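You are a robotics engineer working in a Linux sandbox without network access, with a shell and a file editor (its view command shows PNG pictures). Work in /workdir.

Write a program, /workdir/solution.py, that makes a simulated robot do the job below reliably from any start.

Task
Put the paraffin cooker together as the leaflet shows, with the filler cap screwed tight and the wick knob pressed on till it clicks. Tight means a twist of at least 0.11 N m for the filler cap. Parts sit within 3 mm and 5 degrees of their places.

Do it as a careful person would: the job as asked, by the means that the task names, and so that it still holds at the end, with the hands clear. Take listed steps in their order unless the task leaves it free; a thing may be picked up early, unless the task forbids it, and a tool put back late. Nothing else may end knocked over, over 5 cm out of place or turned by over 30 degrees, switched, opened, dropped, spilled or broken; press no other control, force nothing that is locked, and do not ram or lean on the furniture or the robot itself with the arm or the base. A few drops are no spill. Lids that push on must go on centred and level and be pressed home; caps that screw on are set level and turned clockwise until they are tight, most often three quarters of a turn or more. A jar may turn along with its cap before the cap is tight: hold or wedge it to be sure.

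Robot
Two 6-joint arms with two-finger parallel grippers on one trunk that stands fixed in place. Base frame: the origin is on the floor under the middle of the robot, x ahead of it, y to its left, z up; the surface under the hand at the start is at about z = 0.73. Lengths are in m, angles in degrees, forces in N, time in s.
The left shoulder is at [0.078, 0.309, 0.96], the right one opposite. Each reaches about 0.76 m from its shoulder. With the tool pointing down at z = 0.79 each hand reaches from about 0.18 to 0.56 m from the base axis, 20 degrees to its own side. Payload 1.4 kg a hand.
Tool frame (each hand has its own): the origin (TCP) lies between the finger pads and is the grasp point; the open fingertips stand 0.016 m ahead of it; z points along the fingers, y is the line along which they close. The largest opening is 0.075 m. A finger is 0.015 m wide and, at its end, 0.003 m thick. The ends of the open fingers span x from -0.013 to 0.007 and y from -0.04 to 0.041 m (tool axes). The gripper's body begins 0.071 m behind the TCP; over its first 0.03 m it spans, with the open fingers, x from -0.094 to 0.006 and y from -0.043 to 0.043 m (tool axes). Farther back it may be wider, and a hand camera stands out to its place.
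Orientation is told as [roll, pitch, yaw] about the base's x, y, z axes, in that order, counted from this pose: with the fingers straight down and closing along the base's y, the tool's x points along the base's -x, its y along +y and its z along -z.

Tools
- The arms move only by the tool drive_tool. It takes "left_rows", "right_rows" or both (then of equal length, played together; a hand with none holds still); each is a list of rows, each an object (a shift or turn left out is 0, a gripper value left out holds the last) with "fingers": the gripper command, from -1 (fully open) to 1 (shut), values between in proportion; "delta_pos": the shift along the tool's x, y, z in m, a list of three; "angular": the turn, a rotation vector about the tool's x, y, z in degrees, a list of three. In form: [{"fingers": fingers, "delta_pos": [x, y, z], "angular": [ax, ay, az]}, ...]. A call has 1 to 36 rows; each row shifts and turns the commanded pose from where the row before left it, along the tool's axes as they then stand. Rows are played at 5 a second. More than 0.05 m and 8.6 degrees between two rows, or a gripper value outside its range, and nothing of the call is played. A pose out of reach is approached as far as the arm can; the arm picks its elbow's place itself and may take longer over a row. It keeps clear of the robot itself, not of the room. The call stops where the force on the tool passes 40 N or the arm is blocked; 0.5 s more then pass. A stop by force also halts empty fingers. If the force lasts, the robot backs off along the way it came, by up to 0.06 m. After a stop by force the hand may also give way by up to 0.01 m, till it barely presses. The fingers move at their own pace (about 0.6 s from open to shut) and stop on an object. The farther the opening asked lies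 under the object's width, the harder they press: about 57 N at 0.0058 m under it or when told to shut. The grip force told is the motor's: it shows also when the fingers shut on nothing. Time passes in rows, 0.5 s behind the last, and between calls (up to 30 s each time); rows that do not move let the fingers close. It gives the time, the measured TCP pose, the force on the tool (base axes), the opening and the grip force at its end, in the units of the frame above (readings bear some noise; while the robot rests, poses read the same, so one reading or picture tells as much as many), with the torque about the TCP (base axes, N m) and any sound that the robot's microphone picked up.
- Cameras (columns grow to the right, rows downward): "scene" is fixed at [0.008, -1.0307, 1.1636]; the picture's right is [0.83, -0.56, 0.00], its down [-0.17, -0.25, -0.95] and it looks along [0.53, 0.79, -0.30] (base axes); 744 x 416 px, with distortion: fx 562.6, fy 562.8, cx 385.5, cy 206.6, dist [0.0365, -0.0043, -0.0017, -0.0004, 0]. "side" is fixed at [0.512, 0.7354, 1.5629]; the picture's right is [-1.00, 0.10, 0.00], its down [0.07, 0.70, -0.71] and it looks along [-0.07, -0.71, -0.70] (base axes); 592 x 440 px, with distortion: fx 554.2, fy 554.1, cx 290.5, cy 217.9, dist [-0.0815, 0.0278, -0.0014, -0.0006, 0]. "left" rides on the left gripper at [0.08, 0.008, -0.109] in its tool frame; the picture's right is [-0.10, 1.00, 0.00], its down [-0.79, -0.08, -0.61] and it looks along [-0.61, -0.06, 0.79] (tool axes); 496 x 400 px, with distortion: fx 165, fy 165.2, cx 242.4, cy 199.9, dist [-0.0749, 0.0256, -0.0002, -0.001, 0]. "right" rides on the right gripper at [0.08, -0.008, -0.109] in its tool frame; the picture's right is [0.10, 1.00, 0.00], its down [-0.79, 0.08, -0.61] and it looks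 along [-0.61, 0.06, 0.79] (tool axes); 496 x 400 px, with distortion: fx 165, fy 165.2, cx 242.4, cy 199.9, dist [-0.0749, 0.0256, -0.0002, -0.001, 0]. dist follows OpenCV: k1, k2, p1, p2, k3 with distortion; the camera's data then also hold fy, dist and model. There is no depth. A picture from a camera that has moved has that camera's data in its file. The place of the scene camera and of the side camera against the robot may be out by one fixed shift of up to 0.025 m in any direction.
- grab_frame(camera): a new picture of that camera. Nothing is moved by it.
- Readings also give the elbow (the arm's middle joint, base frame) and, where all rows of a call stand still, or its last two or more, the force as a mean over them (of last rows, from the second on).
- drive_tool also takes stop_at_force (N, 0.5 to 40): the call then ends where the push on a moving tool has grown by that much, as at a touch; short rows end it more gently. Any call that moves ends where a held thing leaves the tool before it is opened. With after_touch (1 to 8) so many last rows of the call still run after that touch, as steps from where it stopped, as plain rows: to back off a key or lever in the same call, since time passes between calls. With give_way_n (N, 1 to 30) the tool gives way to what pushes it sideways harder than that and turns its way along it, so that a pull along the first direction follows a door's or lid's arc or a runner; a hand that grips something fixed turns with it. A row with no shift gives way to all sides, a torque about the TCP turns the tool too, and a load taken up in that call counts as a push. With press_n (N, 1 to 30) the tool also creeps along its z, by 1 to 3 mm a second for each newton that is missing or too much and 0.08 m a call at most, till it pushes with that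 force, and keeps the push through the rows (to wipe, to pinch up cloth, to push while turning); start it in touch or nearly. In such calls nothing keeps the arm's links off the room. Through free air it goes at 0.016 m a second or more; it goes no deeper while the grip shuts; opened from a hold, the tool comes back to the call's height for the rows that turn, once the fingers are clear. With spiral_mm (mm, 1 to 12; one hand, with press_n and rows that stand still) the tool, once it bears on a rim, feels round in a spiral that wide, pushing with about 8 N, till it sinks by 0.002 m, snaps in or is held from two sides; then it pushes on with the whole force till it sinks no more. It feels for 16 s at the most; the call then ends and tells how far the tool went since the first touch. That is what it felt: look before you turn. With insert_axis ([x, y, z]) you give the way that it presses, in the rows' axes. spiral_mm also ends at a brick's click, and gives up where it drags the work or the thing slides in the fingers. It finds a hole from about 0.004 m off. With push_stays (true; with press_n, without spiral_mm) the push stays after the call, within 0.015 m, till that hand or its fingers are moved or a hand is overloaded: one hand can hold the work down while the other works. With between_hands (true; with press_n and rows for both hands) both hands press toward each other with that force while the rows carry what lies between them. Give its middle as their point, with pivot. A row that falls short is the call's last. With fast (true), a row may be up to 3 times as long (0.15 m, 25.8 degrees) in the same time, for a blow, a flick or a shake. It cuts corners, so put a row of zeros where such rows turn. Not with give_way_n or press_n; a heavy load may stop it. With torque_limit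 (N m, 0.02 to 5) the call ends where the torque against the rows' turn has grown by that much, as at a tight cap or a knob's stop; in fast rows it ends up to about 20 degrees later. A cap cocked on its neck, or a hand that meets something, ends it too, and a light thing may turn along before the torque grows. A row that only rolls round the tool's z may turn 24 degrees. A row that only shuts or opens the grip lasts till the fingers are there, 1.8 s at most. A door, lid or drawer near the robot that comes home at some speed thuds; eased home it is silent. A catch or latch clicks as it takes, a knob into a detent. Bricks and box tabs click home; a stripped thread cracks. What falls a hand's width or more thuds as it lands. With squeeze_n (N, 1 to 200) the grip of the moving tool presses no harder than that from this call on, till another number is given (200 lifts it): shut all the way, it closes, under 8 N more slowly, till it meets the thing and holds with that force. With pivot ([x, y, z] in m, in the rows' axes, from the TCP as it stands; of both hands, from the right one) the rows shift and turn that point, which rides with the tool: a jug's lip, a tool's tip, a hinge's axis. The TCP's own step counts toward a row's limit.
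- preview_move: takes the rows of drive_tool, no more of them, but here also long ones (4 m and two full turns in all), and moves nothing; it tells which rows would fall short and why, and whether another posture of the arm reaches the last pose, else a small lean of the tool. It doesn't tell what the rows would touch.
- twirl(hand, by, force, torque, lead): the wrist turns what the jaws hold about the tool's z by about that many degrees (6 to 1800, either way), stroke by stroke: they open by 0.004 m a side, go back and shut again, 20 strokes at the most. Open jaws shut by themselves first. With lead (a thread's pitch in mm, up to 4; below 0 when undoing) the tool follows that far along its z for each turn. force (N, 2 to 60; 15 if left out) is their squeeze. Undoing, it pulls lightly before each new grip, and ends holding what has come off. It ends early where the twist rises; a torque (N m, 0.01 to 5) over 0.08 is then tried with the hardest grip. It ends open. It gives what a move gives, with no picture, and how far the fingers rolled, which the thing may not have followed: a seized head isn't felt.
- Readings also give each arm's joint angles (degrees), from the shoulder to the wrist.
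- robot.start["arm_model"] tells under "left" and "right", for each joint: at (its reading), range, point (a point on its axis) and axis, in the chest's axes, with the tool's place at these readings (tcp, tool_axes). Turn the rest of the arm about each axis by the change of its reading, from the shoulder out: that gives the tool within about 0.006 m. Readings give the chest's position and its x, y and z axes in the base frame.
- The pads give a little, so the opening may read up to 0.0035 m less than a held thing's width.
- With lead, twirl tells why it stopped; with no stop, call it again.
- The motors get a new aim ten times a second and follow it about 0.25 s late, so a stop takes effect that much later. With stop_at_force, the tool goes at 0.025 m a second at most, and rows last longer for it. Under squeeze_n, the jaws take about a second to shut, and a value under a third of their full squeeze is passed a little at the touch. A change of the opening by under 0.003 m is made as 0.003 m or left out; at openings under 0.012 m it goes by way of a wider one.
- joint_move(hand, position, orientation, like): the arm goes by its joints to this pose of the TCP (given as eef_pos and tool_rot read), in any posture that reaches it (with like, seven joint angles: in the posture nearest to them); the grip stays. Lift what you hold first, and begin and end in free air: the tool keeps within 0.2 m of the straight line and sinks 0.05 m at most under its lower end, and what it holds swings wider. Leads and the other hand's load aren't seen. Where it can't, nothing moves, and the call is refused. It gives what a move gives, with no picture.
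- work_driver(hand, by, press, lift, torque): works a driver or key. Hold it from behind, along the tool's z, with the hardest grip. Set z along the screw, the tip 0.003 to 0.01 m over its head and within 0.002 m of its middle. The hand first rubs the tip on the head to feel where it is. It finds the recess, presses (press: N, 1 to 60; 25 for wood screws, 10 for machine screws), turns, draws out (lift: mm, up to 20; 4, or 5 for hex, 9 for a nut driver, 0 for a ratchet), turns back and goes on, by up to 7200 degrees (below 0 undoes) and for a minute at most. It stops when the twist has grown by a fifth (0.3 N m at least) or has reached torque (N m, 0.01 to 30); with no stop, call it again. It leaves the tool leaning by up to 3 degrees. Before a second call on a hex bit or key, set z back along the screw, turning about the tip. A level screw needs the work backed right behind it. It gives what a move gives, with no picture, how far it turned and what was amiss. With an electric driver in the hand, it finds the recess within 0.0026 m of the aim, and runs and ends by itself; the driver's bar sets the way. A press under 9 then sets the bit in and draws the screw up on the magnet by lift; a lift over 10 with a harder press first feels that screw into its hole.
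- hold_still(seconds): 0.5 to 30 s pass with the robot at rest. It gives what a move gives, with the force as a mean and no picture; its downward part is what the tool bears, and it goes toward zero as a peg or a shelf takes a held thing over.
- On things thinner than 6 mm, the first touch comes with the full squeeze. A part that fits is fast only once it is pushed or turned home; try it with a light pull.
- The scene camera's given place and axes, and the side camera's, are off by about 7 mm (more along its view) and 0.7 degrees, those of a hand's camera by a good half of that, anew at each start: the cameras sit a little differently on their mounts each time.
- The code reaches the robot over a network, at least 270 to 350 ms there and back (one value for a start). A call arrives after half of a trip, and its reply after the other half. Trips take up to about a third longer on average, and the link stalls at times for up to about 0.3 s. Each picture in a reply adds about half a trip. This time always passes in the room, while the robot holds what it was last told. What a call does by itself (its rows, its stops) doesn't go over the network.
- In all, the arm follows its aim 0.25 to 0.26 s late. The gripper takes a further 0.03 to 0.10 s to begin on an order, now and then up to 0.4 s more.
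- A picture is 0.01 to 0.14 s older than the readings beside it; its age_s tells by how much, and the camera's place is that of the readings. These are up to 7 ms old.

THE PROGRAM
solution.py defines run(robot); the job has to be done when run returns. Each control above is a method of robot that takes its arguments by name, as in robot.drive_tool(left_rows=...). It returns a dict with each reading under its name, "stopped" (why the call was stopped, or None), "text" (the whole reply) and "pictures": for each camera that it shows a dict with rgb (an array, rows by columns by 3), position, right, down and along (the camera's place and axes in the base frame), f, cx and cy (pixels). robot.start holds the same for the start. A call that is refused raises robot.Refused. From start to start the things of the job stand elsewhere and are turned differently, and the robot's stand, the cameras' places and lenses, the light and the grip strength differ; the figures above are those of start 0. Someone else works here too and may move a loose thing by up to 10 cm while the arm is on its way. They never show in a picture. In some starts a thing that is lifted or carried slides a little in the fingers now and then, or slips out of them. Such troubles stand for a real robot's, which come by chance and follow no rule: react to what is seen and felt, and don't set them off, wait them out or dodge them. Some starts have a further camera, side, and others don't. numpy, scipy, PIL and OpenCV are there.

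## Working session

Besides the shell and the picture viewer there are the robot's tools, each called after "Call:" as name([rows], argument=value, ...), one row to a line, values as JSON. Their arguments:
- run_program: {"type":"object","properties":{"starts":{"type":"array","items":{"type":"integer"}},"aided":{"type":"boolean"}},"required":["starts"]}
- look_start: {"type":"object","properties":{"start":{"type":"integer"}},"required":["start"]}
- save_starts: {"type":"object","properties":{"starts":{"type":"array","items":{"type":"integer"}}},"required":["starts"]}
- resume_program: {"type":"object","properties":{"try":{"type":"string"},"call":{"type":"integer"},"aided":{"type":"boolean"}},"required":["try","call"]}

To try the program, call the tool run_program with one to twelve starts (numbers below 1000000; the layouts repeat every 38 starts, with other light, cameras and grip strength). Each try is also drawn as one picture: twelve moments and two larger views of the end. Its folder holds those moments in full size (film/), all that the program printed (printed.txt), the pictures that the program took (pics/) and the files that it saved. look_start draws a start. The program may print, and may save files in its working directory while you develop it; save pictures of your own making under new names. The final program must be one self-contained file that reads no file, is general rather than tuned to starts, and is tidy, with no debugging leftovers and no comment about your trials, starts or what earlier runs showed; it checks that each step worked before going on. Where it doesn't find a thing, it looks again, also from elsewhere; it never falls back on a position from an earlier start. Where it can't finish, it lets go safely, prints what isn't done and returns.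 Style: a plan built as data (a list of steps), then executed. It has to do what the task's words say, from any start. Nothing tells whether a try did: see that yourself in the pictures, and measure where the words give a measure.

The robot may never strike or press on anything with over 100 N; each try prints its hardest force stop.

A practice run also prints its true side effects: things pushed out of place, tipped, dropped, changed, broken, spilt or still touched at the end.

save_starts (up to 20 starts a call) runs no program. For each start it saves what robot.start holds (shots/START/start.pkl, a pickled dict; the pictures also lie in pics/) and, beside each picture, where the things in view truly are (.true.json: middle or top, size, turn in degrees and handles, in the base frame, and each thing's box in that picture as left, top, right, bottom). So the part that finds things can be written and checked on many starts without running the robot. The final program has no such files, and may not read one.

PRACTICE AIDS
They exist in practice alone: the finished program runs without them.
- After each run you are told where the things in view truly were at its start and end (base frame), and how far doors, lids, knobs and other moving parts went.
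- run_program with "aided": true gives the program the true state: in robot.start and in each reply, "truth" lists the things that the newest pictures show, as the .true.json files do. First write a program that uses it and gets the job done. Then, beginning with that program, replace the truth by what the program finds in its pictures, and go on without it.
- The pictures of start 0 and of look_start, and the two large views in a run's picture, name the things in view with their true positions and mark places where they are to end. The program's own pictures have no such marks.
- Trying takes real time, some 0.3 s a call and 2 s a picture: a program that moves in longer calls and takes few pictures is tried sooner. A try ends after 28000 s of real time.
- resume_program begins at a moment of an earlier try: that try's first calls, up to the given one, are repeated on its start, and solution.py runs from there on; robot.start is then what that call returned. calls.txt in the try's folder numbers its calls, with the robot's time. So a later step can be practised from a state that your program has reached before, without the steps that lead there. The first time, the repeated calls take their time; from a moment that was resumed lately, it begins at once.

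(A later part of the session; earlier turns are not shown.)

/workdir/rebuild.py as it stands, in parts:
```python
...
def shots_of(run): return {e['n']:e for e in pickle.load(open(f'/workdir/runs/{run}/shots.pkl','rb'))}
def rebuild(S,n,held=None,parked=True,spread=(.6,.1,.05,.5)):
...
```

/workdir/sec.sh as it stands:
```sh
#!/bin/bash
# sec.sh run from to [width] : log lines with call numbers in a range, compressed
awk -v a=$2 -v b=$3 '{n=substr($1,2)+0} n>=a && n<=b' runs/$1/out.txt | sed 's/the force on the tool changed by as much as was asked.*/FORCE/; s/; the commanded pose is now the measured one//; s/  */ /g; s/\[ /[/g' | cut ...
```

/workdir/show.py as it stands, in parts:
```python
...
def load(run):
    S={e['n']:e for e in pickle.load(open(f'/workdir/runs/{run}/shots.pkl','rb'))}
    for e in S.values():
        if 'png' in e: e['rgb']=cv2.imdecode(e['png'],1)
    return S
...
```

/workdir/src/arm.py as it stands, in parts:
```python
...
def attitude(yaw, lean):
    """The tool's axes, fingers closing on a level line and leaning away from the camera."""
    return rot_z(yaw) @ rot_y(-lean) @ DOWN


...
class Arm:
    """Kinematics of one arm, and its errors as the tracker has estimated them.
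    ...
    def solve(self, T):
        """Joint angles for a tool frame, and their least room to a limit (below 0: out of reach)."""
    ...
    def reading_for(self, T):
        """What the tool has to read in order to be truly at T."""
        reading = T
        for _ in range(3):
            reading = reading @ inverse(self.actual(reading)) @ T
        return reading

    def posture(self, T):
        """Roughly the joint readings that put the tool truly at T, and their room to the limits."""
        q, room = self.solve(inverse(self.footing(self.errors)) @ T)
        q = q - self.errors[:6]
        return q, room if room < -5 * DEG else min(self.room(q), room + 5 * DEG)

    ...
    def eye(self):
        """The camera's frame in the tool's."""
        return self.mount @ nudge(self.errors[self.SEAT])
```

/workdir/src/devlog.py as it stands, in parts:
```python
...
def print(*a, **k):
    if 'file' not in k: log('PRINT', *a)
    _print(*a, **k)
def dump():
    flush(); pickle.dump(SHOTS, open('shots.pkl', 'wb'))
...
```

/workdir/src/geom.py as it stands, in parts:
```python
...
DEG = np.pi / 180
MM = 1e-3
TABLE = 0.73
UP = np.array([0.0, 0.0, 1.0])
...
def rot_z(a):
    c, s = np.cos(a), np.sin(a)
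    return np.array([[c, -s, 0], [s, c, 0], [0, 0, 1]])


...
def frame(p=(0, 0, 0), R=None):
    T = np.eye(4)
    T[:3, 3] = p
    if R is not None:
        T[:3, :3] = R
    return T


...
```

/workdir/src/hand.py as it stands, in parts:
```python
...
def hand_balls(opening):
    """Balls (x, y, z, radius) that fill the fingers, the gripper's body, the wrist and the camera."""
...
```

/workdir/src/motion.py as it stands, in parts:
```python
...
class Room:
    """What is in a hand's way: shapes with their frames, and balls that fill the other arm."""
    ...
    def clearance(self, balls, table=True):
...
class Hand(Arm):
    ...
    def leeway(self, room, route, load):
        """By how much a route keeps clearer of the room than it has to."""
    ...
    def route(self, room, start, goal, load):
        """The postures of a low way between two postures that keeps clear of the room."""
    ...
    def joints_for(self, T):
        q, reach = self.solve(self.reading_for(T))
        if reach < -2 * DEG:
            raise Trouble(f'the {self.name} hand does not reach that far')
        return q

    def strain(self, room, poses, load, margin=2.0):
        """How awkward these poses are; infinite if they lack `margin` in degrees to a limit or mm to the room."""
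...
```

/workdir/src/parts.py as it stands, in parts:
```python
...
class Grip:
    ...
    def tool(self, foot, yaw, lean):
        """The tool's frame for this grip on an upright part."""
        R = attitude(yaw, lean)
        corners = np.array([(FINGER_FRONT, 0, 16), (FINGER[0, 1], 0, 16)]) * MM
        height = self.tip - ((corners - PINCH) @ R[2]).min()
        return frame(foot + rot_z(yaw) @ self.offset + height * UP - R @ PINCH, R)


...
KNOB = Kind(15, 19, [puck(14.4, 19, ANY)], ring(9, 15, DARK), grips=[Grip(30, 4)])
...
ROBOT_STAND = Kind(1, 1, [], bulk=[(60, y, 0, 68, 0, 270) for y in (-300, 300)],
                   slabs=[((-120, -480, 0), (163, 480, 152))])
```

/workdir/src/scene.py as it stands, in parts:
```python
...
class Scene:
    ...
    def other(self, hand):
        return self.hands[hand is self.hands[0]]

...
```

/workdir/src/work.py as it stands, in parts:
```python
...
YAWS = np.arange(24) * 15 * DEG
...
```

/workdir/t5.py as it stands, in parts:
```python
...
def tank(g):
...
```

Call:
run_program(starts=[37,34], aided=true)

```text
start 37: the program ran to its end; ended at 90 s after 260 calls; force stops 0; side effects: none; picture: runs/011_start37/film.png
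truly, at the start (base frame, m): cooker tank middle [0.372, -0.195, 0.773], turned -90.0 degrees; wick carrier middle [0.297, 0.111, 0.749], turned 25.0 degrees; inner flame tube middle [0.207, -0.305, 0.772], turned -6.0 degrees; outer flame tube middle [0.283, -0.377, 0.772], turned 172.0 degrees; burner jacket middle [0.461, -0.631, 0.777], turned -174.0 degrees; flame spreader middle [0.274, -0.472, 0.744], turned -45.0 degrees; filler strainer middle [0.236, 0.215, 0.746], turned -63.0 degrees; cooker leg middle [0.36, 0.185, 0.798], turned -90.0 degrees; cooker leg middle [0.405, 0.185, 0.798], turned -90.0 degrees; cooker leg middle [0.45, 0.185, 0.798], turned -90.0 degrees; cooker leg middle [0.495, 0.185, 0.798], turned -90.0 degrees; cooker top middle [0.46, 0.037, 0.744], turned -92.0 degrees; pot stand middle [0.444, -0.433, 0.745], turned -90.0 degrees; filler cap middle [0.513, -0.16, 0.741], turned -2.0 degrees; wick knob middle [0.202, -0.002, 0.739], turned -105.0 degrees; blue mailer right inner wall middle [0.307, 0.385, 0.731], turned to 0.0 degrees (shut 90.0, open 0.0)
truly, at the end (base frame, m): cooker tank middle [0.372, -0.195, 0.773], turned -90.0 degrees; wick carrier middle [0.297, 0.111, 0.749], turned 25.0 degrees; inner flame tube middle [0.207, -0.305, 0.772], turned -6.0 degrees; outer flame tube middle [0.283, -0.377, 0.772], turned 172.0 degrees; burner jacket middle [0.461, -0.631, 0.777], turned -174.0 degrees; flame spreader middle [0.274, -0.472, 0.744], turned -45.0 degrees; filler strainer middle [0.236, 0.215, 0.746], turned -63.0 degrees; cooker leg middle [0.36, 0.185, 0.798], turned -90.0 degrees; cooker leg middle [0.405, 0.185, 0.798], turned -90.0 degrees; cooker leg middle [0.45, 0.185, 0.798], turned -90.0 degrees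; cooker leg middle [0.495, 0.185, 0.798], turned -90.0 degrees; cooker top middle [0.46, 0.037, 0.744], turned -92.0 degrees; pot stand middle [0.444, -0.433, 0.745], turned -90.0 degrees; filler cap middle [0.513, -0.16, 0.741], turned -2.0 degrees; wick knob middle [0.202, -0.002, 0.739], turned -105.0 degrees; blue mailer right inner wall middle [0.307, 0.385, 0.731], turned to 0.0 degrees (shut 90.0, open 0.0)
truly, parts that move: blue mailer right inner wall turns from 90 (shut) to 0 (open) degrees: 0 at the start, 0 to 0 on the way, 0 at the end
left hand would fall short: row 30, 31, 32, 33 (row 30: the arm would meet the robot's body; short by 0.006 m and 0.0 degrees; no clear posture reaches the last pose from here)

start 34: the program ran to its end; ended at 96 s after 260 calls; force stops 0; side effects: none; picture: runs/011_start34/film.png
truly, at the start (base frame, m): cooker tank middle [0.288, -0.042, 0.773], turned 2.0 degrees; wick carrier middle [0.273, 0.173, 0.749], turned 129.0 degrees; inner flame tube middle [0.513, 0.024, 0.772], turned -79.0 degrees; outer flame tube middle [0.21, -0.244, 0.772], turned -141.0 degrees; burner jacket middle [0.405, -0.485, 0.777], turned 159.0 degrees; flame spreader middle [0.288, -0.343, 0.744], turned 77.0 degrees; filler strainer middle [0.285, 0.325, 0.746], turned 31.0 degrees; cooker leg middle [0.36, 0.335, 0.798], turned -90.0 degrees; cooker leg middle [0.405, 0.335, 0.798], turned -90.0 degrees; cooker leg middle [0.45, 0.335, 0.798], turned -90.0 degrees; cooker leg middle [0.495, 0.335, 0.798], turned -90.0 degrees; cooker top middle [0.444, 0.19, 0.744], turned -94.0 degrees; pot stand middle [0.438, -0.275, 0.745], turned -88.0 degrees; filler cap middle [0.297, 0.25, 0.741], turned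 15.0 degrees; wick knob middle [0.193, 0.233, 0.739], turned -133.0 degrees; cooker leaflet middle [0.667, -0.06, 0.863], turned -89.0 degrees
truly, at the end (base frame, m): cooker tank middle [0.288, -0.042, 0.773], turned 2.0 degrees; wick carrier middle [0.273, 0.173, 0.749], turned 129.0 degrees; inner flame tube middle [0.513, 0.024, 0.772], turned -79.0 degrees; outer flame tube middle [0.21, -0.244, 0.772], turned -141.0 degrees; burner jacket middle [0.405, -0.485, 0.777], turned 159.0 degrees; flame spreader middle [0.288, -0.343, 0.744], turned 77.0 degrees; filler strainer middle [0.285, 0.325, 0.746], turned 31.0 degrees; cooker leg middle [0.36, 0.335, 0.798], turned -90.0 degrees; cooker leg middle [0.405, 0.335, 0.798], turned -90.0 degrees; cooker leg middle [0.45, 0.335, 0.798], turned -90.0 degrees; cooker leg middle [0.495, 0.335, 0.798], turned -90.0 degrees; cooker top middle [0.444, 0.19, 0.744], turned -94.0 degrees; pot stand middle [0.438, -0.275, 0.745], turned -88.0 degrees; filler cap middle [0.297, 0.25, 0.741], turned 15.0 degrees; wick knob middle [0.193, 0.233, 0.739], turned -133.0 degrees; cooker leaflet middle [0.667, -0.06, 0.863], turned -89.0 degrees
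left hand would fall short: row 30, 31, 32, 33 (row 30: the arm would meet the robot's body; short by 0.006 m and 0.0 degrees; no clear posture reaches the last pose from here)
```

```bash
cd /workdir && export OMP_NUM_THREADS=1 && cat > t24.py <<'EOF'
import pickle,re
exec(''.join(open(f'/workdir/src/{f}.py').read() for f in 'geom shape view hand parts arm track motion'.split()))
np.set_printoptions(precision=1,suppress=True,linewidth=200)
A=pickle.load(open('runs/011_start37/prev.pkl','rb'));B=pickle.load(open('runs/011_start34/prev.pkl','rb'))
def first(e):
    name,yaw,lean,y,z,xs,ok,text=e
    m=re.search(r"fall short: row ([\d, ]+)\(row (\d+): ([^;]+); short by ([\d.]+)",text)
    if not m: return None,text[:60]
    if 'body' not in m.group(3): return None,m.group(3)
    i=int(m.group(2))-4
    if i<1: return None,'early'
    return xs[i]+float(m.group(4)),'body'
import collections
print(collections.Counter(first(e)[1] for e in A))
room=Room([(frame(TABLE*UP),ROBOT_STAND)])
rows=[]
for a,b in zip(A,B):
    x,why=first(a);x2,_=first(b)
    if x is None: continue
    name,yaw,lean,y,z,xs,ok,text=a
    arm=Arm(name);arm.errors[:]=0
    q=arm.solve(frame((x,y,z),attitude(yaw,lean)))[0]
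    balls=arm.balls(q,hand_balls(.075))
    g=[room.clearance(bb[None],table=False) for bb in balls];k=np.argmin(g)
    rows.append((z,y,x,(x2 or 0)-x,yaw/DEG,lean/DEG,g[k],*balls[k],k,name=='left'))
R=np.array(rows);pickle.dump(R,open('v/body.pkl','wb'))
print('diff between starts',np.abs(R[:,3]).max(), len(R), len(hand_balls(.075)))
for r in R[np.lexsort((R[:,1],R[:,0]))]:
    print(f'z{r[0]:.3f} y{r[1]:6.2f} x{r[2]:.3f} yaw{r[4]:5.0f} l{r[5]:3.0f} gap{r[6]*1000:4.0f} ball',(r[7:11]*1000).round().astype(int),int(r[11]))
EOF
python3 t24.py | awk 'NR<3 || NR%2==0' | head -90
```

```text
Counter({'body': 206, 'every row is in reach': 31, 'early': 15, 'the arm would meet the other arm': 8})
diff between starts 0.302 206 113
z0.745 y -0.42 x0.250 yaw  -55 l 10 gap   2 ball [ 182 -335  846   17] 111
z0.745 y -0.41 x0.233 yaw -107 l 42 gap   5 ball [ 180 -410  844   12] 74
z0.745 y -0.39 x0.227 yaw  -78 l  0 gap   4 ball [ 179 -408  807   12] 78
z0.745 y -0.33 x0.235 yaw  -97 l 20 gap   3 ball [ 179 -376  830   12] 74
z0.745 y -0.31 x0.229 yaw  -69 l 10 gap   4 ball [ 184 -213  846   17] 111
z0.745 y -0.26 x0.238 yaw -109 l 35 gap   6 ball [ 181 -268  841   12] 74
z0.745 y -0.23 x0.258 yaw  119 l 10 gap   6 ball [ 182 -193  820   12] 75
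z0.745 y -0.17 x0.255 yaw -149 l 20 gap   8 ball [ 183 -158  830   12] 74
z0.745 y -0.14 x0.228 yaw   89 l 20 gap   2 ball [ 178 -156  805   12] 79
z0.745 y -0.11 x0.247 yaw  -47 l 48 gap -38 ball [142 -11 759  17] 111
z0.745 y -0.10 x0.251 yaw   51 l 20 gap -12 ball [ 168 -189  826   17] 112
z0.745 y -0.08 x0.282 yaw  -37 l 28 gap  -8 ball [172  -2 808  17] 111
z0.745 y -0.07 x0.266 yaw -140 l 10 gap   7 ball [182 -73 820  12] 74
z0.745 y -0.05 x0.244 yaw  -32 l  0 gap -14 ball [166 -13 863  17] 111
z0.745 y -0.04 x0.226 yaw  -73 l  0 gap   4 ball [180 -58 807  12] 78
z0.745 y  0.01 x0.256 yaw  117 l 10 gap   5 ball [181  49 820  12] 75
z0.745 y  0.01 x0.286 yaw    2 l 10 gap  -0 ball [180  19 846  17] 112
z0.745 y  0.02 x0.249 yaw   56 l 35 gap -14 ball [166 -95 792  17] 112
z0.745 y  0.02 x0.267 yaw -148 l 10 gap   8 ball [183  24 820  12] 74
z0.745 y  0.03 x0.230 yaw  -86 l 42 gap   2 ball [178  67 795  12] 78
z0.745 y  0.04 x0.247 yaw -107 l 10 gap   4 ball [180  -7 820  12] 74
z0.745 y  0.06 x0.280 yaw  -38 l 28 gap  -9 ball [171 132 808  17] 111
z0.745 y  0.09 x0.258 yaw    9 l  0 gap  -9 ball [171  81 863  17] 112
z0.745 y  0.10 x0.229 yaw   93 l 42 gap   3 ball [178 112 844  12] 75
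z0.745 y  0.10 x0.270 yaw   46 l 35 gap -12 ball [168   6 792  17] 112
z0.745 y  0.11 x0.265 yaw -132 l 10 gap   7 ball [183  89 820  12] 74
z0.745 y  0.12 x0.255 yaw   16 l  0 gap -11 ball [169 109 863  17] 112
z0.745 y  0.15 x0.276 yaw   36 l 20 gap  -8 ball [172  83 826  17] 112
z0.745 y  0.17 x0.274 yaw  161 l  0 gap   7 ball [182 154 807  12] 75
z0.745 y  0.18 x0.239 yaw  113 l 35 gap   6 ball [181 191 841  12] 75
z0.745 y  0.19 x0.226 yaw  -68 l  0 gap   6 ball [186 266 863  17] 111
z0.745 y  0.19 x0.261 yaw   45 l 20 gap -11 ball [169 113 826  17] 112
z0.745 y  0.22 x0.296 yaw   27 l 28 gap  -6 ball [174 164 808  17] 112
z0.745 y  0.23 x0.232 yaw -104 l 42 gap   4 ball [179 222 844  12] 74
z0.745 y  0.27 x0.231 yaw  103 l 48 gap   5 ball [181 265 846  12] 75
z0.745 y  0.29 x0.236 yaw   99 l 20 gap   3 ball [178 333 830  12] 75
z0.745 y  0.31 x0.233 yaw   80 l 42 gap   2 ball [177 277 795  12] 79
z0.745 y  0.31 x0.276 yaw  -23 l 10 gap  -5 ball [175 341 846  17] 111
z0.745 y  0.34 x0.233 yaw  -77 l 20 gap   5 ball [181 341 805  12] 78
z0.745 y  0.38 x0.237 yaw  -44 l 42 gap -27 ball [129 470 774  17] 111
z0.745 y  0.46 x0.250 yaw    9 l 48 gap -46 ball [107 434 759  17] 111
z0.780 y -0.35 x0.241 yaw   99 l  0 gap   3 ball [ 179 -284  842   12] 75
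z0.780 y -0.32 x0.238 yaw -103 l 20 gap   2 ball [ 177 -365  865   12] 74
z0.780 y -0.28 x0.229 yaw   86 l 10 gap   3 ball [ 179 -281  842   12] 79
z0.780 y -0.21 x0.260 yaw  -51 l 20 gap  -3 ball [ 177 -116  861   17] 111
z0.780 y -0.17 x0.185 yaw   14 l  0 gap  -1 ball [ 102 -199  898   17] 111
z0.780 y -0.17 x0.249 yaw  108 l 10 gap   5 ball [ 180 -119  855   12] 75
z0.780 y -0.16 x0.220 yaw -132 l 42 gap  -4 ball [ 171 -143  879   12] 74
z0.780 y -0.11 x0.291 yaw   19 l 20 gap  -7 ball [ 173 -143  861   17] 112
z0.780 y -0.10 x0.250 yaw -122 l 20 gap   4 ball [ 179 -120  865   12] 74
z0.780 y -0.09 x0.216 yaw -131 l 48 gap  -2 ball [173 -62 881  12] 74
z0.780 y -0.06 x0.219 yaw  -58 l  0 gap  -1 ball [167   8 898  17] 111
z0.780 y -0.03 x0.226 yaw -139 l 35 gap  -5 ball [171 -15 876  12] 74
z0.780 y -0.03 x0.212 yaw  -33 l 10 gap -18 ball [119  23 881  17] 111
z0.780 y -0.02 x0.229 yaw   81 l 10 gap   3 ball [179 -14 842  12] 79
z0.780 y  0.03 x0.289 yaw  -32 l 28 gap  -7 ball [173  96 843  17] 111
z0.780 y  0.08 x0.205 yaw   36 l  0 gap  -1 ball [139  19 898  17] 111
z0.780 y  0.11 x0.227 yaw  -90 l 20 gap   1 ball [177  59 865  12] 74
z0.780 y  0.13 x0.297 yaw  -11 l 20 gap  -4 ball [176 144 861  17] 111
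z0.780 y  0.15 x0.289 yaw  -25 l 20 gap  -5 ball [175 196 861  17] 111
z0.780 y  0.18 x0.290 yaw   21 l 20 gap  -7 ball [173 141 861  17] 112
z0.780 y  0.30 x0.233 yaw  -77 l 28 gap   3 ball [179 316 837  12] 78
z0.780 y  0.36 x0.214 yaw  -46 l  0 gap  -1 ball [148 421 898  17] 111
z0.780 y  0.42 x0.239 yaw  113 l  0 gap -14 ball [162 472 842  12] 75
z0.780 y  0.43 x0.292 yaw   19 l 20 gap  -6 ball [174 393 861  17] 112
z0.780 y  0.45 x0.214 yaw  -25 l 20 gap  -7 ball [151 482 884  10] 109
z0.850 y -0.46 x0.169 yaw  -17 l 42 gap -20 ball [  29 -430  879   17] 111
z0.850 y -0.45 x0.140 yaw  -51 l  0 gap  -8 ball [ 106 -474  836    2] 6
z0.850 y -0.39 x0.208 yaw  -98 l 28 gap  -6 ball [ 164 -370  885    9] 66
z0.850 y -0.31 x0.199 yaw   42 l  0 gap  -1 ball [ 169 -273  878    7] 61
z0.850 y -0.29 x0.209 yaw  -89 l  0 gap  -6 ball [ 164 -287  878    7] 60
z0.850 y -0.17 x0.209 yaw -106 l 35 gap  -4 ball [ 164 -167  883    5] 48
z0.850 y -0.14 x0.205 yaw  -53 l 10 gap  -4 ball [ 167 -167  878    7] 60
z0.850 y -0.14 x0.212 yaw   35 l 35 gap  -3 ball [ 169 -109  882    9] 67
z0.850 y -0.11 x0.183 yaw    2 l 42 gap -20 ball [  40 -119  879   17] 111
z0.850 y -0.06 x0.201 yaw   39 l 28 gap  -7 ball [163 -38 875   7] 61
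z0.850 y -0.04 x0.196 yaw   35 l 20 gap  -7 ball [163 -13 876   7] 61
z0.850 y  0.00 x0.208 yaw -126 l 20 gap  -8 ball [160   9 878   5] 48
z0.850 y  0.01 x0.192 yaw  -25 l 20 gap  -5 ball [165 -22 876   7] 60
z0.850 y  0.06 x0.212 yaw -108 l 10 gap  -6 ball [163  48 874   5] 48
z0.850 y  0.06 x0.190 yaw   20 l 28 gap  -8 ball [163 102 875   7] 61
z0.850 y  0.08 x0.211 yaw  -67 l 42 gap -20 ball [147 206 879  17] 111
z0.850 y  0.11 x0.213 yaw  110 l 10 gap  -5 ball [160 125 884   7] 57
z0.850 y  0.12 x0.203 yaw  -45 l 28 gap  -8 ball [162 100 875   7] 60
z0.850 y  0.13 x0.201 yaw   49 l  0 gap  -3 ball [167 158 878   7] 61
z0.850 y  0.18 x0.231 yaw  -13 l 35 gap  -2 ball [ 94 206 897  17] 111
z0.850 y  0.27 x0.209 yaw  -98 l 10 gap  -7 ball [163 264 881   7] 58
z0.850 y  0.30 x0.209 yaw  -82 l 28 gap  -7 ball [163 310 875   7] 60
```

```bash
cd /workdir && export OMP_NUM_THREADS=1 && cat > t25.py <<'EOF'
import pickle
from scipy.optimize import least_squares
exec(''.join(open(f'/workdir/src/{f}.py').read() for f in 'geom shape view hand parts arm'.split()))
np.set_printoptions(precision=1,suppress=True,linewidth=200)
R=pickle.load(open('v/body.pkl','rb'))
print('diffs',np.sort(np.abs(R[:,3]))[[100,150,190,200]]*1000)
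def sup(rows):
    D=np.array([attitude(r[4]*DEG,r[5]*DEG).T@[-1,0,0] for r in rows]);D[:,1]*=np.where(rows[:,12]>0,1,-1);return D,rows[:,2]*1000
cam=R[(R[:,11]>=111)&(R[:,9]>.79)&(R[:,9]<.87)&(np.abs(R[:,8])<.45)&(R[:,7]>.155)]
D,x=sup(cam);print(len(cam))
f=lambda p:D@p[:3]+p[3]-x
r=least_squares(f,[87,0,-118,175]);print('sphere',r.x,r.fun.std())
A=np.array([[-0.10,1,0],[-.79,-.08,-.61],[-.61,-.06,.79]])
f=lambda p:D@p[:3]+np.abs(D@A.T)@p[3:6]+160-x
r=least_squares(f,[87,0,-118,10,10,10]);print('box',r.x,r.fun.std(),r.fun)
rail=R[(R[:,11]>=74)&(R[:,11]<=79)&(R[:,9]>.79)&(R[:,9]<.865)&(np.abs(R[:,8])<.43)]
D,x=sup(rail);print(len(rail))
f=lambda p:D[:,0]*p[0]+np.abs(D[:,1])*p[1]+D[:,2]*p[2]+np.abs(D[:,2])*p[3]+160-x
r=least_squares(f,[-94,45,-80,10]);print('rail',r.x,r.fun.std(),r.fun)
for r in R[(R[:,11]>=111)&((R[:,9]<.79))]: print(r[4:6],r[7:10]*1000)
EOF
python3 t25.py
```

```text
diffs [  1. 212. 267. 289.]
51
sphere [  73.3    3.8 -101.5  191.8] 5.074829856817726
box [ 31.8  -0.5 -24.7  21.1   1.8 109.3] 5.181952966862803 [ -6.4   0.6   6.    0.9   4.4   3.7  -6.2  -5.3   0.5  -2.6  -0.8 -13.1  -5.5   5.1   7.5   1.5  -1.3   3.7   5.3  -0.1  -0.1   7.2   4.1  -2.7  -0.1  -4.7   4.3  -8.7   2.1   5.8  -1.1   3.3  -0.
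   2.3   0.3   5.1  -6.3  -6.4   3.8  -1.1   0.1  10.7 -13.8   0.8   0.6   1.1   2.3 -10.3  -6.   -1.5   5.1]
46
rail [-81.7  75.4 -93.8  23.1] 8.549719464477231 [  7.    3.    7.    7.1   2.8   6.8   1.8   6.8  -0.2   4.7   4.3   6.4   4.2   6.4 -10.9  -2.8  -9.1  -3.7   0.9  -7.6 -13.2   6.4   4.  -11.9 -10.5  -3.4   6.3   7.6   2.1   6.6   4.5 -13.  -21.3
   7.4 -21.3   1.1   3.  -18.1   7.5 -19.7   6.5   0.7   2.4  -3.6  -5.4   6.6]
[ 9.2 48. ] [107.3 433.7 759.3]
[-47.  48.] [141.7 -11.5 759.3]
[-44.3  42. ] [128.6 469.5 774.5]
[52.8 48. ] [144.4 -94.2 759.3]
[-47.7  42. ] [148.4  43.5 774.5]
[37.8 42. ] [173.6 137.5 774.5]
[57.2 48. ] [154.2 155.1 759.3]
```

```bash
cd /workdir && export OMP_NUM_THREADS=1 && cat > t26.py <<'EOF'
src=open('t24.py').read();exec(src[:src.index('room=Room')])
print(collections.Counter(first(e)[1] for e in B))
n=0
for a,b in zip(A,B):
    if first(a)[0] and not first(b)[0] and n<3: print(a[:5],b[:5],a[-1][:200],'\n',b[-1][:200]);n+=1
d=[first(b)[0]-first(a)[0] for a,b in zip(A,B) if first(a)[0] and first(b)[0]];print(len(d),np.percentile(d,[0,5,50,95,100])*1000)
import re
for a in A[:4]: print(a[-1][:250])
EOF
python3 t26.py
```

```text
Counter({'body': 206, 'every row is in reach': 31, 'early': 15, 'the arm would meet the other arm': 8})
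Counter({'body': 137, 'the arm would meet the other arm': 88, 'every row is in reach': 23, 'early': 12})
('right', 1.738451278780216, np.float64(0.0), 0.11300330105304046, np.float64(0.85)) ('right', 1.738451278780216, np.float64(0.0), 0.11300330105304046, np.float64(0.85)) right hand would fall short: row 20, 21, 22, 23, 24, 25, 26, 27, 28, 29, 30, 31, 32, 33 (row 20: the arm would meet the robot's body; short by 0.008 m and 0.0 degrees; no clear posture reaches the las 
 right hand would fall short: row 1, 2, 3, 4, 5, 6, 7, 8, 9, 10, 11, 12, 13, 14, 15, 16, 17, 18, 19, 20, 21, 22, 23, 24, 25, 26, 27, 28, 29, 30, 31, 32, 33 (row 1: the arm would meet the other arm; sho
('left', -0.6518417572686533, np.float64(0.4886921905584123), -0.2375052872498985, np.float64(0.745)) ('left', -0.6518417572686533, np.float64(0.4886921905584123), -0.2375052872498985, np.float64(0.745)) left hand would fall short: row 8, 9, 10, 11, 12, 13, 14, 15, 16, 17, 18, 19, 20, 21, 22, 23, 24, 25, 26, 27, 28, 29, 30, 31, 32, 33 (row 8: the arm would meet the robot's body; short by 0.005 m and 0 
 left hand would fall short: row 1, 2, 3, 4, 5, 6, 7, 8, 9, 10, 11, 12, 13, 14, 15, 16, 17, 18, 19, 20, 21, 22, 23, 24, 25, 26, 27, 28, 29, 30, 31, 32, 33 (row 1: the arm would meet the other arm; shor
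('left', -0.7776164294215258, np.float64(0.6108652381980153), -0.07907860538253708, np.float64(0.78)) ('left', -0.7776164294215258, np.float64(0.6108652381980153), -0.07907860538253708, np.float64(0.78)) left hand would fall short: row 9, 10, 11, 12, 13, 14, 15, 16, 17, 18, 19, 20, 21, 22, 23, 24, 25, 26, 27, 28, 29, 30, 31, 32, 33 (row 9: the arm would meet the robot's body; short by 0.004 m and 0.0  
 left hand would fall short: row 2, 3, 4, 5, 6, 7, 8, 9, 10, 11, 12, 13, 14, 15, 16, 17, 18, 19, 20, 21, 22, 23, 24, 25, 26, 27, 28, 29, 30, 31, 32, 33 (row 2: the arm would meet the other arm; short b
137 [-14.   -0.2   0.    1.    4. ]
left hand would fall short: row 30, 31, 32, 33 (row 30: the arm would meet the robot's body; short by 0.006 m and 0.0 degrees; no clear posture reaches the last pose from here)
right hand would fall short: row 24, 25, 26, 27, 28, 29, 30, 31, 32, 33 (row 24: the arm would meet the robot's body; short by 0.005 m and 0.0 degrees; no clear posture reaches the last pose from here)
every row is in reach
right hand would fall short: row 21, 22, 23, 24, 25, 26, 27, 28, 29, 30, 31, 32, 33 (row 21: the arm would meet the robot's body; short by 0.005 m and 0.0 degrees; no clear posture reaches the last pose from here)
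```

```bash
cd /workdir && export OMP_NUM_THREADS=1 && sed -n 60,80p runs/010_start37/calls.txt | cut -c1-220; ./sec.sh 010_start37 63 72 200; cat > t27.py <<'EOF'
exec(open('rebuild.py').read())
S=shots_of('010_start37');print(list(S)[14:24])
job,hand,T=rebuild(S,[n for n in S if 64<n<70][0])
knob=T['wick knob'];print(knob.place,hand.errors[:6]/DEG,hand.errors[6:9]/MM)
body=Room([(frame(TABLE*UP),ROBOT_STAND)]);room=job.room(hand,knob,parked=True)
g=KNOB.grips[0]
for yaw,lean in [(150,42),(150,48),(150,54),(135,48),(135,54),(120,54),(165,42),(165,48)]:
    W=g.tool(knob.place,yaw*DEG,lean*DEG);q,r=hand.posture(W);q2=hand.solve(hand.reading_for(W))[0]
    z=Arm(hand.name);z.errors[:]=0
    print(yaw,lean,'reach',round(r/DEG,1),'true',round(room.clearance(hand.balls(q,hand_balls(g.opening)))*1000,1),'read',[round(body.clearance(z.balls(qq,hand_balls(o)),False)*1000,1) for qq in (q,q2) for o in (g.opening,.075)])
EOF
python3 t27.py
```

```text
60 152.6 s drive_tool
61 153.6 s drive_tool
62 155.5 s drive_tool
63 157.7 s drive_tool
64 158.1 s grab_frame
65 160.6 s drive_tool
66 168.5 s drive_tool
67 168.8 s grab_frame
68 170.3 s drive_tool
69 171.8 s drive_tool
70 172.9 s drive_tool
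71 173.9 s drive_tool
72 175.8 s drive_tool
73 178.3 s drive_tool
74 179.3 s drive_tool
75 181.6 s drive_tool
76 182.9 s drive_tool
77 183.2 s grab_frame
78 184.6 s drive_tool
79 186.2 s drive_tool
80 187.2 s drive_tool
[64] look 64 right tank:417/0.60/0.9 tank~:417/0.60/0.8 cap:13/0.71/0.1 carri:108/0.66/1.0 top:119/0.63/0.8
[64] TRUE filler strainer [0. 78.] 56 tilt 0 yaw -35.0 tank[-5,-4,0]/-0
[64] == put in wick knob t 158 real 448
[64] take wick knob right lean 42 yaw 150 cost 7.6
[67] look 67 right knob:56/0.55/0.8 knob~:56/0.55/0.6 carri:41/0.58/0.7
[69] SAYS right hand out of reach, approached as far as the arm can: row 3 (row 3: the arm would meet the robot's body; short by 0.009 m and 0.0 degrees)
[70] SAYS right hand out of reach, approached as far as the arm can: row 1 (row 1: the arm would meet the robot's body; short by 0.003 m and 0.0 degrees)
[70] lower False z 37.4 lag [0. 0. 0.] F [1.8 -1.2 5.2] Mz 0.08 open 47.8
[70] PRINT put in wick knob: the fingers met something on the way down to the wick knob; trying again
[33, 37, 39, 41, 46, 49, 55, 58, 64, 67]
[ 0.2  -0.01  0.73] [-0.33  0.87 -0.04 -2.32  0.15  0.89] [-14.07  -3.     0.28]
150 42 reach 7.1 true 4.8 read [np.float64(1.0), np.float64(-5.5), np.float64(0.3), np.float64(-6.2)]
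150 48 reach 1.8 true 3.3 read [np.float64(10.6), np.float64(4.0), np.float64(9.8), np.float64(3.3)]
150 54 reach -4.4 true 2.5 read [np.float64(14.9), np.float64(8.4), np.float64(13.5), np.float64(6.9)]
135 48 reach 23.4 true -9.9 read [np.float64(3.0), np.float64(-6.4), np.float64(2.3), np.float64(-7.1)]
135 54 reach 18.9 true -10.9 read [np.float64(10.9), np.float64(1.5), np.float64(10.0), np.float64(0.6)]
120 54 reach 31.5 true -7.2 read [np.float64(3.2), np.float64(-8.4), np.float64(2.3), np.float64(-9.2)]
165 42 reach -9.5 true 10.6 read [np.float64(8.9), np.float64(5.7), np.float64(8.2), np.float64(5.0)]
165 48 reach -15.1 true 10.6 read [np.float64(19.6), np.float64(16.4), np.float64(18.3), np.float64(15.1)]
```

```bash
cd /workdir && for r in 36 6 8 7; do echo "#### $r"; n=$(grep -n "== put in cooker top" runs/010_start$r/out.txt | head -1 | cut -d: -f1); sed -n "$n,\$p" runs/010_start$r/out.txt | sed 's/the force on the tool changed by as much as was asked.*/FORCE/; s/  */ /g; s/\[ /[/g' | cut -c1-150 | grep -v "lower True" | awk '/== put in pot/{exit} {print}' | head -42; done
```

```text
#### 36
[410] == put in cooker top t 838 real 1772
[410] take cooker top left lean 28 yaw 345 cost 3.1
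[413] look 413 left top:132/0.64/1.3 top~:132/0.64/0.7
[416] look 416 left top:120/0.64/0.3 top~:119/0.64/0.3 tank:52/0.68/0.8
[420] taken [7.5 -77. 20.4] lag [1.3 1.2 0.7] F [2.1 0.5 -4. ] Mz 0.00 open 42.5 top[-6,1,12]/-1
[420] set_down tank [0. 0. 0.]
[422] look 422 left tank:122/0.56/0.8 tank~:120/0.57/0.3 top:106/0.57/1.0 top~:115/0.46/1.4
[423] PRINT put in cooker top: the right hand finds no clear way; trying again
[423] set_down None [280. 150. 0.]
[425] look 425 left top:106/0.62/0.6 top~:106/0.62/0.1
[428] look 428 left top:106/0.61/0.2 top~:106/0.61/0.0
[430] SAYS stopped in row 4 (left hand): FORCE
[430] touch [-98.5 204.9 0.1] tilt [0.2 -0. ] yaw -29 lag [0. 0. 0.] F [-0.5 1.4 4.5] Mz -0.04 open 42.5
[430] let_go [-98.5 204.9 0.1] tilt [0.2 -0. ] yaw -29 lag [0. 0. 0.] F [-0.5 1.4 4.5] Mz -0.04 open 42.5
[433] take cooker top right lean 28 yaw 90 cost 3.2
[435] PRINT put in cooker top: the right hand finds no clear way; trying again
[435] take cooker top left lean 20 yaw 345 cost 3.2
[438] look 438 left top:137/0.63/0.6 top~:137/0.63/0.5
[441] look 441 left top:120/0.63/1.5 top~:119/0.64/0.3
[445] taken [5. -77.1 20.6] lag [0.5 0.1 0.8] F [1. -0.6 -2.8] Mz -0.07 open 42.5 top[-7,0,12]/-0
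[445] set_down tank [0. 0. 0.]
[447] look 447 left tank:87/0.61/1.0 tank~:87/0.61/0.6 top:108/0.58/1.8 top~:115/0.49/0.8
[448] PRINT put in cooker top: the right hand finds no clear way; trying again
[448] set_down None [280. 150. 0.]
[450] look 450 left top:108/0.59/0.5 top~:108/0.59/0.1
[453] look 453 left top:108/0.60/0.3 top~:108/0.60/0.0
[455] SAYS stopped in row 5 (left hand): FORCE
[455] touch [-98.7 204.4 -0.1] tilt [-0. 0.2] yaw -29 lag [0. 0. 0.] F [-0.5 0.6 2.6] Mz 0.04 open 42.2
[455] let_go [-98.7 204.4 -0.1] tilt [-0. 0.2] yaw -29 lag [0. 0. 0.] F [-0.5 0.6 2.6] Mz 0.04 open 42.2
[458] take cooker top left lean 35 yaw 330 cost 3.4
[461] look 461 left top:127/0.66/0.4 top~:127/0.66/0.3
[464] look 464 left top:119/0.65/0.7 top~:119/0.65/0.4
[468] taken [10.2 -76.9 20.2] lag [0.3 1. -1.2] F [0.5 -0.3 -3.5] Mz -0.03 open 42.2 top[-7,2,10]/1
[468] set_down tank [0. 0. 0.]
[471] look 471 left tank:109/0.58/1.1 tank~:117/0.54/1.2 top:107/0.64/0.6 top~:108/0.63/0.2
[474] look 474 right tank:133/0.59/2.1 tank~:132/0.59/0.8 top:86/0.60/1.6 top~:87/0.61/1.5 stand:50/0.55/1.2 top:35/0.50/0.6
[478] look 478 left tank:112/0.54/1.1 tank~:116/0.50/1.1 top:107/0.63/0.4 top~:107/0.63/0.0
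[480] touch [2.6 -2.7 162.6] tilt [-1. 0.6] yaw -0 lag [2.6 -2.6 4.2] F [-3.8 1.5 2.1] Mz -0.08 open 42.2
[480] let_go [2.6 -2.7 162.6] tilt [-1. 0.6] yaw -0 lag [2.6 -2.6 4.2] F [-3.8 1.5 2.1] Mz -0.08 open 42.2
[485] look 485 left tank:29/0.57/0.8 tank~:30/0.57/0.3
[485] TRUE cooker top [0. 0.] 163 tilt 0 yaw 0.0 tank[-8,0,0]/-0
#### 6
[348] == put in cooker top t 763 real 1646
[348] take cooker top left lean 28 yaw 330 cost 3.1
[351] look 351 left top:128/0.63/1.5 top~:128/0.63/1.2
[354] look 354 left top:118/0.61/1.8 top~:118/0.62/0.8
[358] taken [6.8 -77. 21. ] lag [0.7 1.7 1. ] F [0.8 -0.7 -4.2] Mz 0.04 open 41.7 top[2,-3,13]/1
[358] set_down tank [0. 0. 0.]
[360] look 360 left tank:88/0.53/1.2 tank~:85/0.54/0.6 top:105/0.59/0.8 top~:109/0.56/0.6
[361] PRINT put in cooker top: the right hand finds no clear way; trying again
[361] set_down None [310. 120. 0.]
[363] look 363 left top:105/0.55/0.8 top~:105/0.55/0.1
[366] look 366 left top:105/0.57/0.4 top~:105/0.57/0.1
[368] SAYS stopped in row 5 (left hand): FORCE
[368] touch [-13.1 227.8 -0. ] tilt [-0. 0.1] yaw -11 lag [0. 0. 0.] F [-2. -0.7 2.2] Mz -0.04 open 41.7
[368] let_go [-13.1 227.8 -0. ] tilt [-0. 0.1] yaw -11 lag [0. 0. 0.] F [-2. -0.7 2.2] Mz -0.04 open 41.7
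[371] take cooker top right lean 20 yaw 45 cost 3.0
[375] look 375 right top:148/0.55/0.7 top~:149/0.55/0.6 tank:80/0.64/1.9
[378] look 378 right top:129/0.43/0.9 top~:130/0.44/0.8 tank:32/0.50/0.6
[382] taken [4.4 76.9 21.5] lag [-0.6 -1.8 -0.4] F [0. 0.3 -3.7] Mz 0.01 open 42.0 top[0,-5,11]/1
[382] set_down tank [0. 0. 0.]
[384] look 384 right tank:129/0.63/0.8 tank~:126/0.64/0.6 top:114/0.52/1.6 top~:117/0.53/0.5 stand:121/0.50/1.7
[387] look 387 left tank:149/0.53/1.0 tank~:150/0.53/0.8 top:73/0.42/1.5 top~:76/0.42/1.2 top:42/0.55/1.0
[391] look 391 right tank:127/0.58/1.3 tank~:128/0.57/0.7 top:114/0.52/0.4 top~:115/0.52/0.1 stand:117/0.48/1.8
[393] SAYS stopped in row 10 (right hand): FORCE
[393] touch [0.8 1.7 164.2] tilt [-0.6 -0.6] yaw 0 lag [0. 0. 0.] F [-0.7 0.5 1. ] Mz 0.04 open 42.0
[393] let_go [0.8 1.7 164.2] tilt [-0.6 -0.6] yaw 0 lag [0. 0. 0.] F [-0.7 0.5 1. ] Mz 0.04 open 42.0
[397] look 397 right tank:80/0.52/0.5 tank~:77/0.53/0.8 stand:103/0.50/0.9
[397] TRUE cooker top [0. 0.] 163 tilt 0 yaw 0.0 tank[-2,-4,0]/-1
#### 8
[451] == put in cooker top t 880 real 1759
[451] take cooker top left lean 28 yaw 0 cost 3.3
[454] PRINT put in cooker top: the cooker top is not where it was; trying again
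[454] LOOK FOR cooker top
[454] look 454 left top:134/0.00/0.5 top~:144/0.01/1.0
[461] found [0.4 0.2 0.7] top[-4,1,0]/-4
[461] take cooker top left lean 35 yaw 315 cost 3.3
[461] look 461 left top:57/0.71/0.7 top:76/0.72/0.5 top:139/0.65/1.1
[464] look 464 left top:126/0.67/0.7 top~:125/0.67/0.4 tank:70/0.57/0.9
[467] look 467 left top:121/0.59/1.1 top~:121/0.58/0.9
[471] taken [8.6 77. 19.9] lag [-1.8 -1.1 -0.3] F [-2.2 0.4 -2.3] Mz 0.01 open 42.5 top[-6,0,11]/-4
[471] set_down tank [0. 0. 0.]
[473] look 473 left tank:86/0.57/2.5 tank~:81/0.63/1.0 top:116/0.61/4.7 top~:115/0.63/1.5
[476] PRINT put in cooker top: the cooker top is not where it was; trying again
[476] LOOK FOR cooker top
[476] look 476 right tank:161/0.53/1.1 tank~:153/0.53/0.8 top:109/0.26/2.9 top~:111/0.29/3.0
[509] PRINT put in cooker top: the cooker top is not to be found; trying again
[509] set_down None [310. 150. 0.]
[510] set_down None [490. 180. 0.]
[510] set_down None [370. 180. 0.]
[510] set_down None [520. 180. 0.]
[510] set_down None [340. 180. 0.]
[510] set_down None [310. 180. 0.]
[510] set_down None [370. 210. 0.]
[510] set_down None [340. 210. 0.]
[510] set_down None [310. 210. 0.]
[510] set_down None [310. 240. 0.]
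[510] LOOK FOR cooker top
[542] PRINT put in cooker top: the cooker top is not to be found; trying again
[542] set_down None [310. 150. 0.]
[543] set_down None [490. 180. 0.]
[543] set_down None [370. 180. 0.]
[543] set_down None [520. 180. 0.]
[543] set_down None [340. 180. 0.]
[543] set_down None [310. 180. 0.]
[543] set_down None [370. 210. 0.]
[543] set_down None [340. 210. 0.]
[543] set_down None [310. 210. 0.]
[543] set_down None [310. 240. 0.]
[543] LOOK FOR cooker top
[575] PRINT put in cooker top: the cooker top is not to be found; trying again
[575] set_down None [310. 150. 0.]
#### 7
[426] == put in cooker top t 893 real 1752
[426] take cooker top left lean 28 yaw 0 cost 3.3
[429] look 429 left top:131/0.67/1.3 top~:131/0.67/0.4
[432] look 432 left top:117/0.66/1.4 top~:117/0.66/0.8
[436] taken [7. -76.9 21.5] lag [-0.7 1.3 -0.5] F [2.4 -0.2 -2.4] Mz -0.03 open 42.5 top[-3,0,11]/-4
[436] set_down tank [0. 0. 0.]
[437] SAYS heard: thud | stopped in row 10 (left hand): the held thing left the tool; the commanded pose is now the measured one
[437] PRINT put in cooker top: the cooker top slipped out of the fingers; trying again
[437] LOOK FOR cooker top
[444] found [0.5 0.3 0.7] top[-2,1,0]/-16
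[444] take cooker top left lean 35 yaw 315 cost 3.4
[444] look 444 left top:73/0.72/0.7 top:144/0.64/1.8 top:137/0.66/1.2
[447] look 447 left top:123/0.68/2.1 top~:123/0.68/0.6 tank:77/0.61/0.7
[450] look 450 left top:120/0.62/0.8 top~:120/0.62/0.6 tank:56/0.59/0.7
[454] taken [9.6 76.9 19.8] lag [-1.9 -0.5 -1.1] F [0. -0.4 -3.8] Mz 0.00 open 42.1 top[-4,0,10]/-16
[454] set_down tank [0. 0. 0.]
[456] look 456 left tank:87/0.58/2.7 tank~:83/0.59/1.2 top:111/0.64/0.7 top~:112/0.65/0.2
[459] look 459 right tank:99/0.45/1.2 tank~:100/0.44/1.0 top:116/0.39/1.3 top~:116/0.37/1.3 top:44/0.40/1.1
[464] look 464 left tank:117/0.57/1.3 tank~:117/0.57/0.7 top:111/0.67/1.3 top~:111/0.67/0.1
[466] touch [3.1 -2.4 163.3] tilt [-0.8 0.6] yaw -0 lag [3.1 -1.9 4.5] F [-0.2 0.8 6.4] Mz 0.14 open 42.1
[466] let_go [3.1 -2.4 163.3] tilt [-0.8 0.6] yaw -0 lag [3.1 -1.9 4.5] F [-0.2 0.8 6.4] Mz 0.14 open 42.1
[471] TRUE cooker top [0. 0.] 163 tilt 0 yaw 0.0 tank[-2,0,0]/0
```

```bash
cd /workdir && export OMP_NUM_THREADS=1 && cat > t28.py <<'EOF'
exec(open('rebuild.py').read())
for run,n in (('010_start36',422),('010_start36',447),('010_start6',360)):
    S=shots_of(run);job,hand,T=rebuild(S,n,'cooker top');part=hand.held;other=job.other(hand);other.opening=.075
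    room,views=job.room(other),[]
    for far, bearing, aside, lean in itertools.product((0.21, 0.25, 0.3), YAWS, (-0.6, 0, 0.6), (62, 72)):
        R = attitude(bearing + aside, lean * DEG)
        W = frame(part.place - far * rot_z(bearing)[:, 0] + 0.002 * UP - R @ other.eye[:3, 3], R)
        views.append((other.strain(room, [W], other.load, 8) + 8 * far + 0.5 * abs(aside), W,(far,bearing/DEG,aside,lean)))
    views.sort(key=lambda v:v[0]);print(run,n,job.tank.place,'start gap',room.clearance(other.balls(other.joints,other.load)))
    for c,W,d in views[:8]:
        if not np.isfinite(c): break
        try: q=other.joints_for(W);r=other.route(room,other.joints,q,other.load);ok=len(r)
        except Trouble as e: ok=str(e)
        print('  ',round(c,2),np.round(d,1),W[:3,3],(q/DEG).round(),ok,round(room.clearance(other.balls(q,other.load)),3),round(other.leeway(room,[other.joints,q],other.load),3))
EOF
python3 t28.py
```

```text
010_start36 422 [ 0.38 -0.06  0.73] start gap 0.09340537134350373
   3.58 [ 0.3  0.   0.6 62. ] [0.18 0.03 0.94] [ 87. -11. 139.  -2. -43.  34.] the right hand finds no clear way 0.027 -0.016
   3.62 [ 0.3 75.  -0.6 62. ] [ 0.4  -0.25  0.94] [ -8. -16. 144.  -4.  43. -26.] 1 0.025 0.005
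   3.68 [ 0.3 15.   0.  62. ] [ 0.22 -0.09  0.94] [ 81. -30. 149.  20. -52.  49.] 3 0.018 -0.016
   3.7 [ 0.3  0.   0.6 72. ] [0.18 0.03 0.96] [ 91. -15. 145. -13. -51.  28.] the right hand finds no clear way 0.026 -0.016
   3.7 [ 0.3 15.   0.  72. ] [ 0.21 -0.09  0.96] [ 88. -33. 151.  17. -64.  49.] 3 0.026 -0.019
   3.71 [ 0.3 15.   0.6 62. ] [ 0.17 -0.02  0.94] [ 83. -32. 154.  -4. -28.  20.] 3 0.027 -0.025
   3.71 [ 0.3 90.  -0.6 62. ] [ 0.45 -0.24  0.94] [ -8.   3. 126.   7.  53. -41.] 1 0.024 0.004
   3.75 [ 0.3 75.  -0.6 72. ] [ 0.39 -0.25  0.96] [-13. -20. 150. -15.  51. -21.] 1 0.031 0.011
010_start36 447 [ 0.38 -0.06  0.73] start gap 0.09340537134350373
   3.58 [ 0.3  0.   0.6 62. ] [0.18 0.03 0.94] [ 87. -11. 139.  -2. -43.  34.] the right hand finds no clear way 0.027 -0.016
   3.61 [ 0.3 75.  -0.6 62. ] [ 0.4  -0.25  0.94] [ -8. -16. 144.  -4.  43. -26.] 1 0.025 0.005
   3.67 [ 0.3 15.   0.  62. ] [ 0.22 -0.09  0.94] [ 81. -30. 149.  20. -52.  49.] 3 0.019 -0.016
   3.7 [ 0.3  0.   0.6 72. ] [0.18 0.03 0.96] [ 91. -15. 145. -13. -51.  28.] the right hand finds no clear way 0.026 -0.017
   3.7 [ 0.3 15.   0.  72. ] [ 0.21 -0.09  0.96] [ 88. -33. 151.  17. -64.  49.] 3 0.026 -0.019
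   3.71 [ 0.3 90.  -0.6 62. ] [ 0.45 -0.24  0.94] [ -8.   3. 125.   8.  54. -41.] 1 0.024 0.004
   3.71 [ 0.3 15.   0.6 62. ] [ 0.17 -0.02  0.94] [ 83. -33. 155.  -4. -28.  20.] 3 0.027 -0.012
   3.75 [ 0.3 75.  -0.6 72. ] [ 0.39 -0.25  0.96] [-13. -20. 150. -15.  51. -21.] 1 0.031 0.011
010_start6 360 [ 0.31 -0.11  0.73] start gap 0.09157447119460874
   3.78 [ 0.3  0.   0.6 62. ] [ 0.12 -0.01  0.94] [104. -17. 140.  20. -54.  56.] the right hand finds no clear way 0.027 -0.014
   3.89 [ 0.3 15.   0.6 62. ] [ 0.1  -0.06  0.94] [109. -41. 154.  20. -48.  43.] 3 0.027 -0.021
   3.94 [  0.3 345.    0.6  62. ] [0.15 0.03 0.94] [ 98.   2. 122.  31. -58.  70.] the right hand finds no clear way 0.027 -0.02
   3.99 [ 0.3 75.  -0.6 72. ] [ 0.33 -0.29  0.97] [-30. -33. 151.  14.  64. -40.] 1 0.024 0.004
   4.03 [ 0.3 75.  -0.6 62. ] [ 0.33 -0.29  0.94] [-23. -29. 149.  18.  52. -42.] 1 0.016 0.003
   4.06 [ 0.3  0.   0.6 72. ] [ 0.11 -0.02  0.97] [110. -20. 142.  17. -65.  55.] the right hand finds no clear way 0.027 -0.012
   4.09 [ 0.3 15.   0.6 72. ] [ 0.1  -0.07  0.97] [118. -46. 156.  18. -61.  42.] 3 0.027 -0.019
   4.11 [ 0.3 90.  -0.6 62. ] [ 0.38 -0.28  0.94] [-18.  -8. 133.  25.  58. -57.] 1 0.015 0.003
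```

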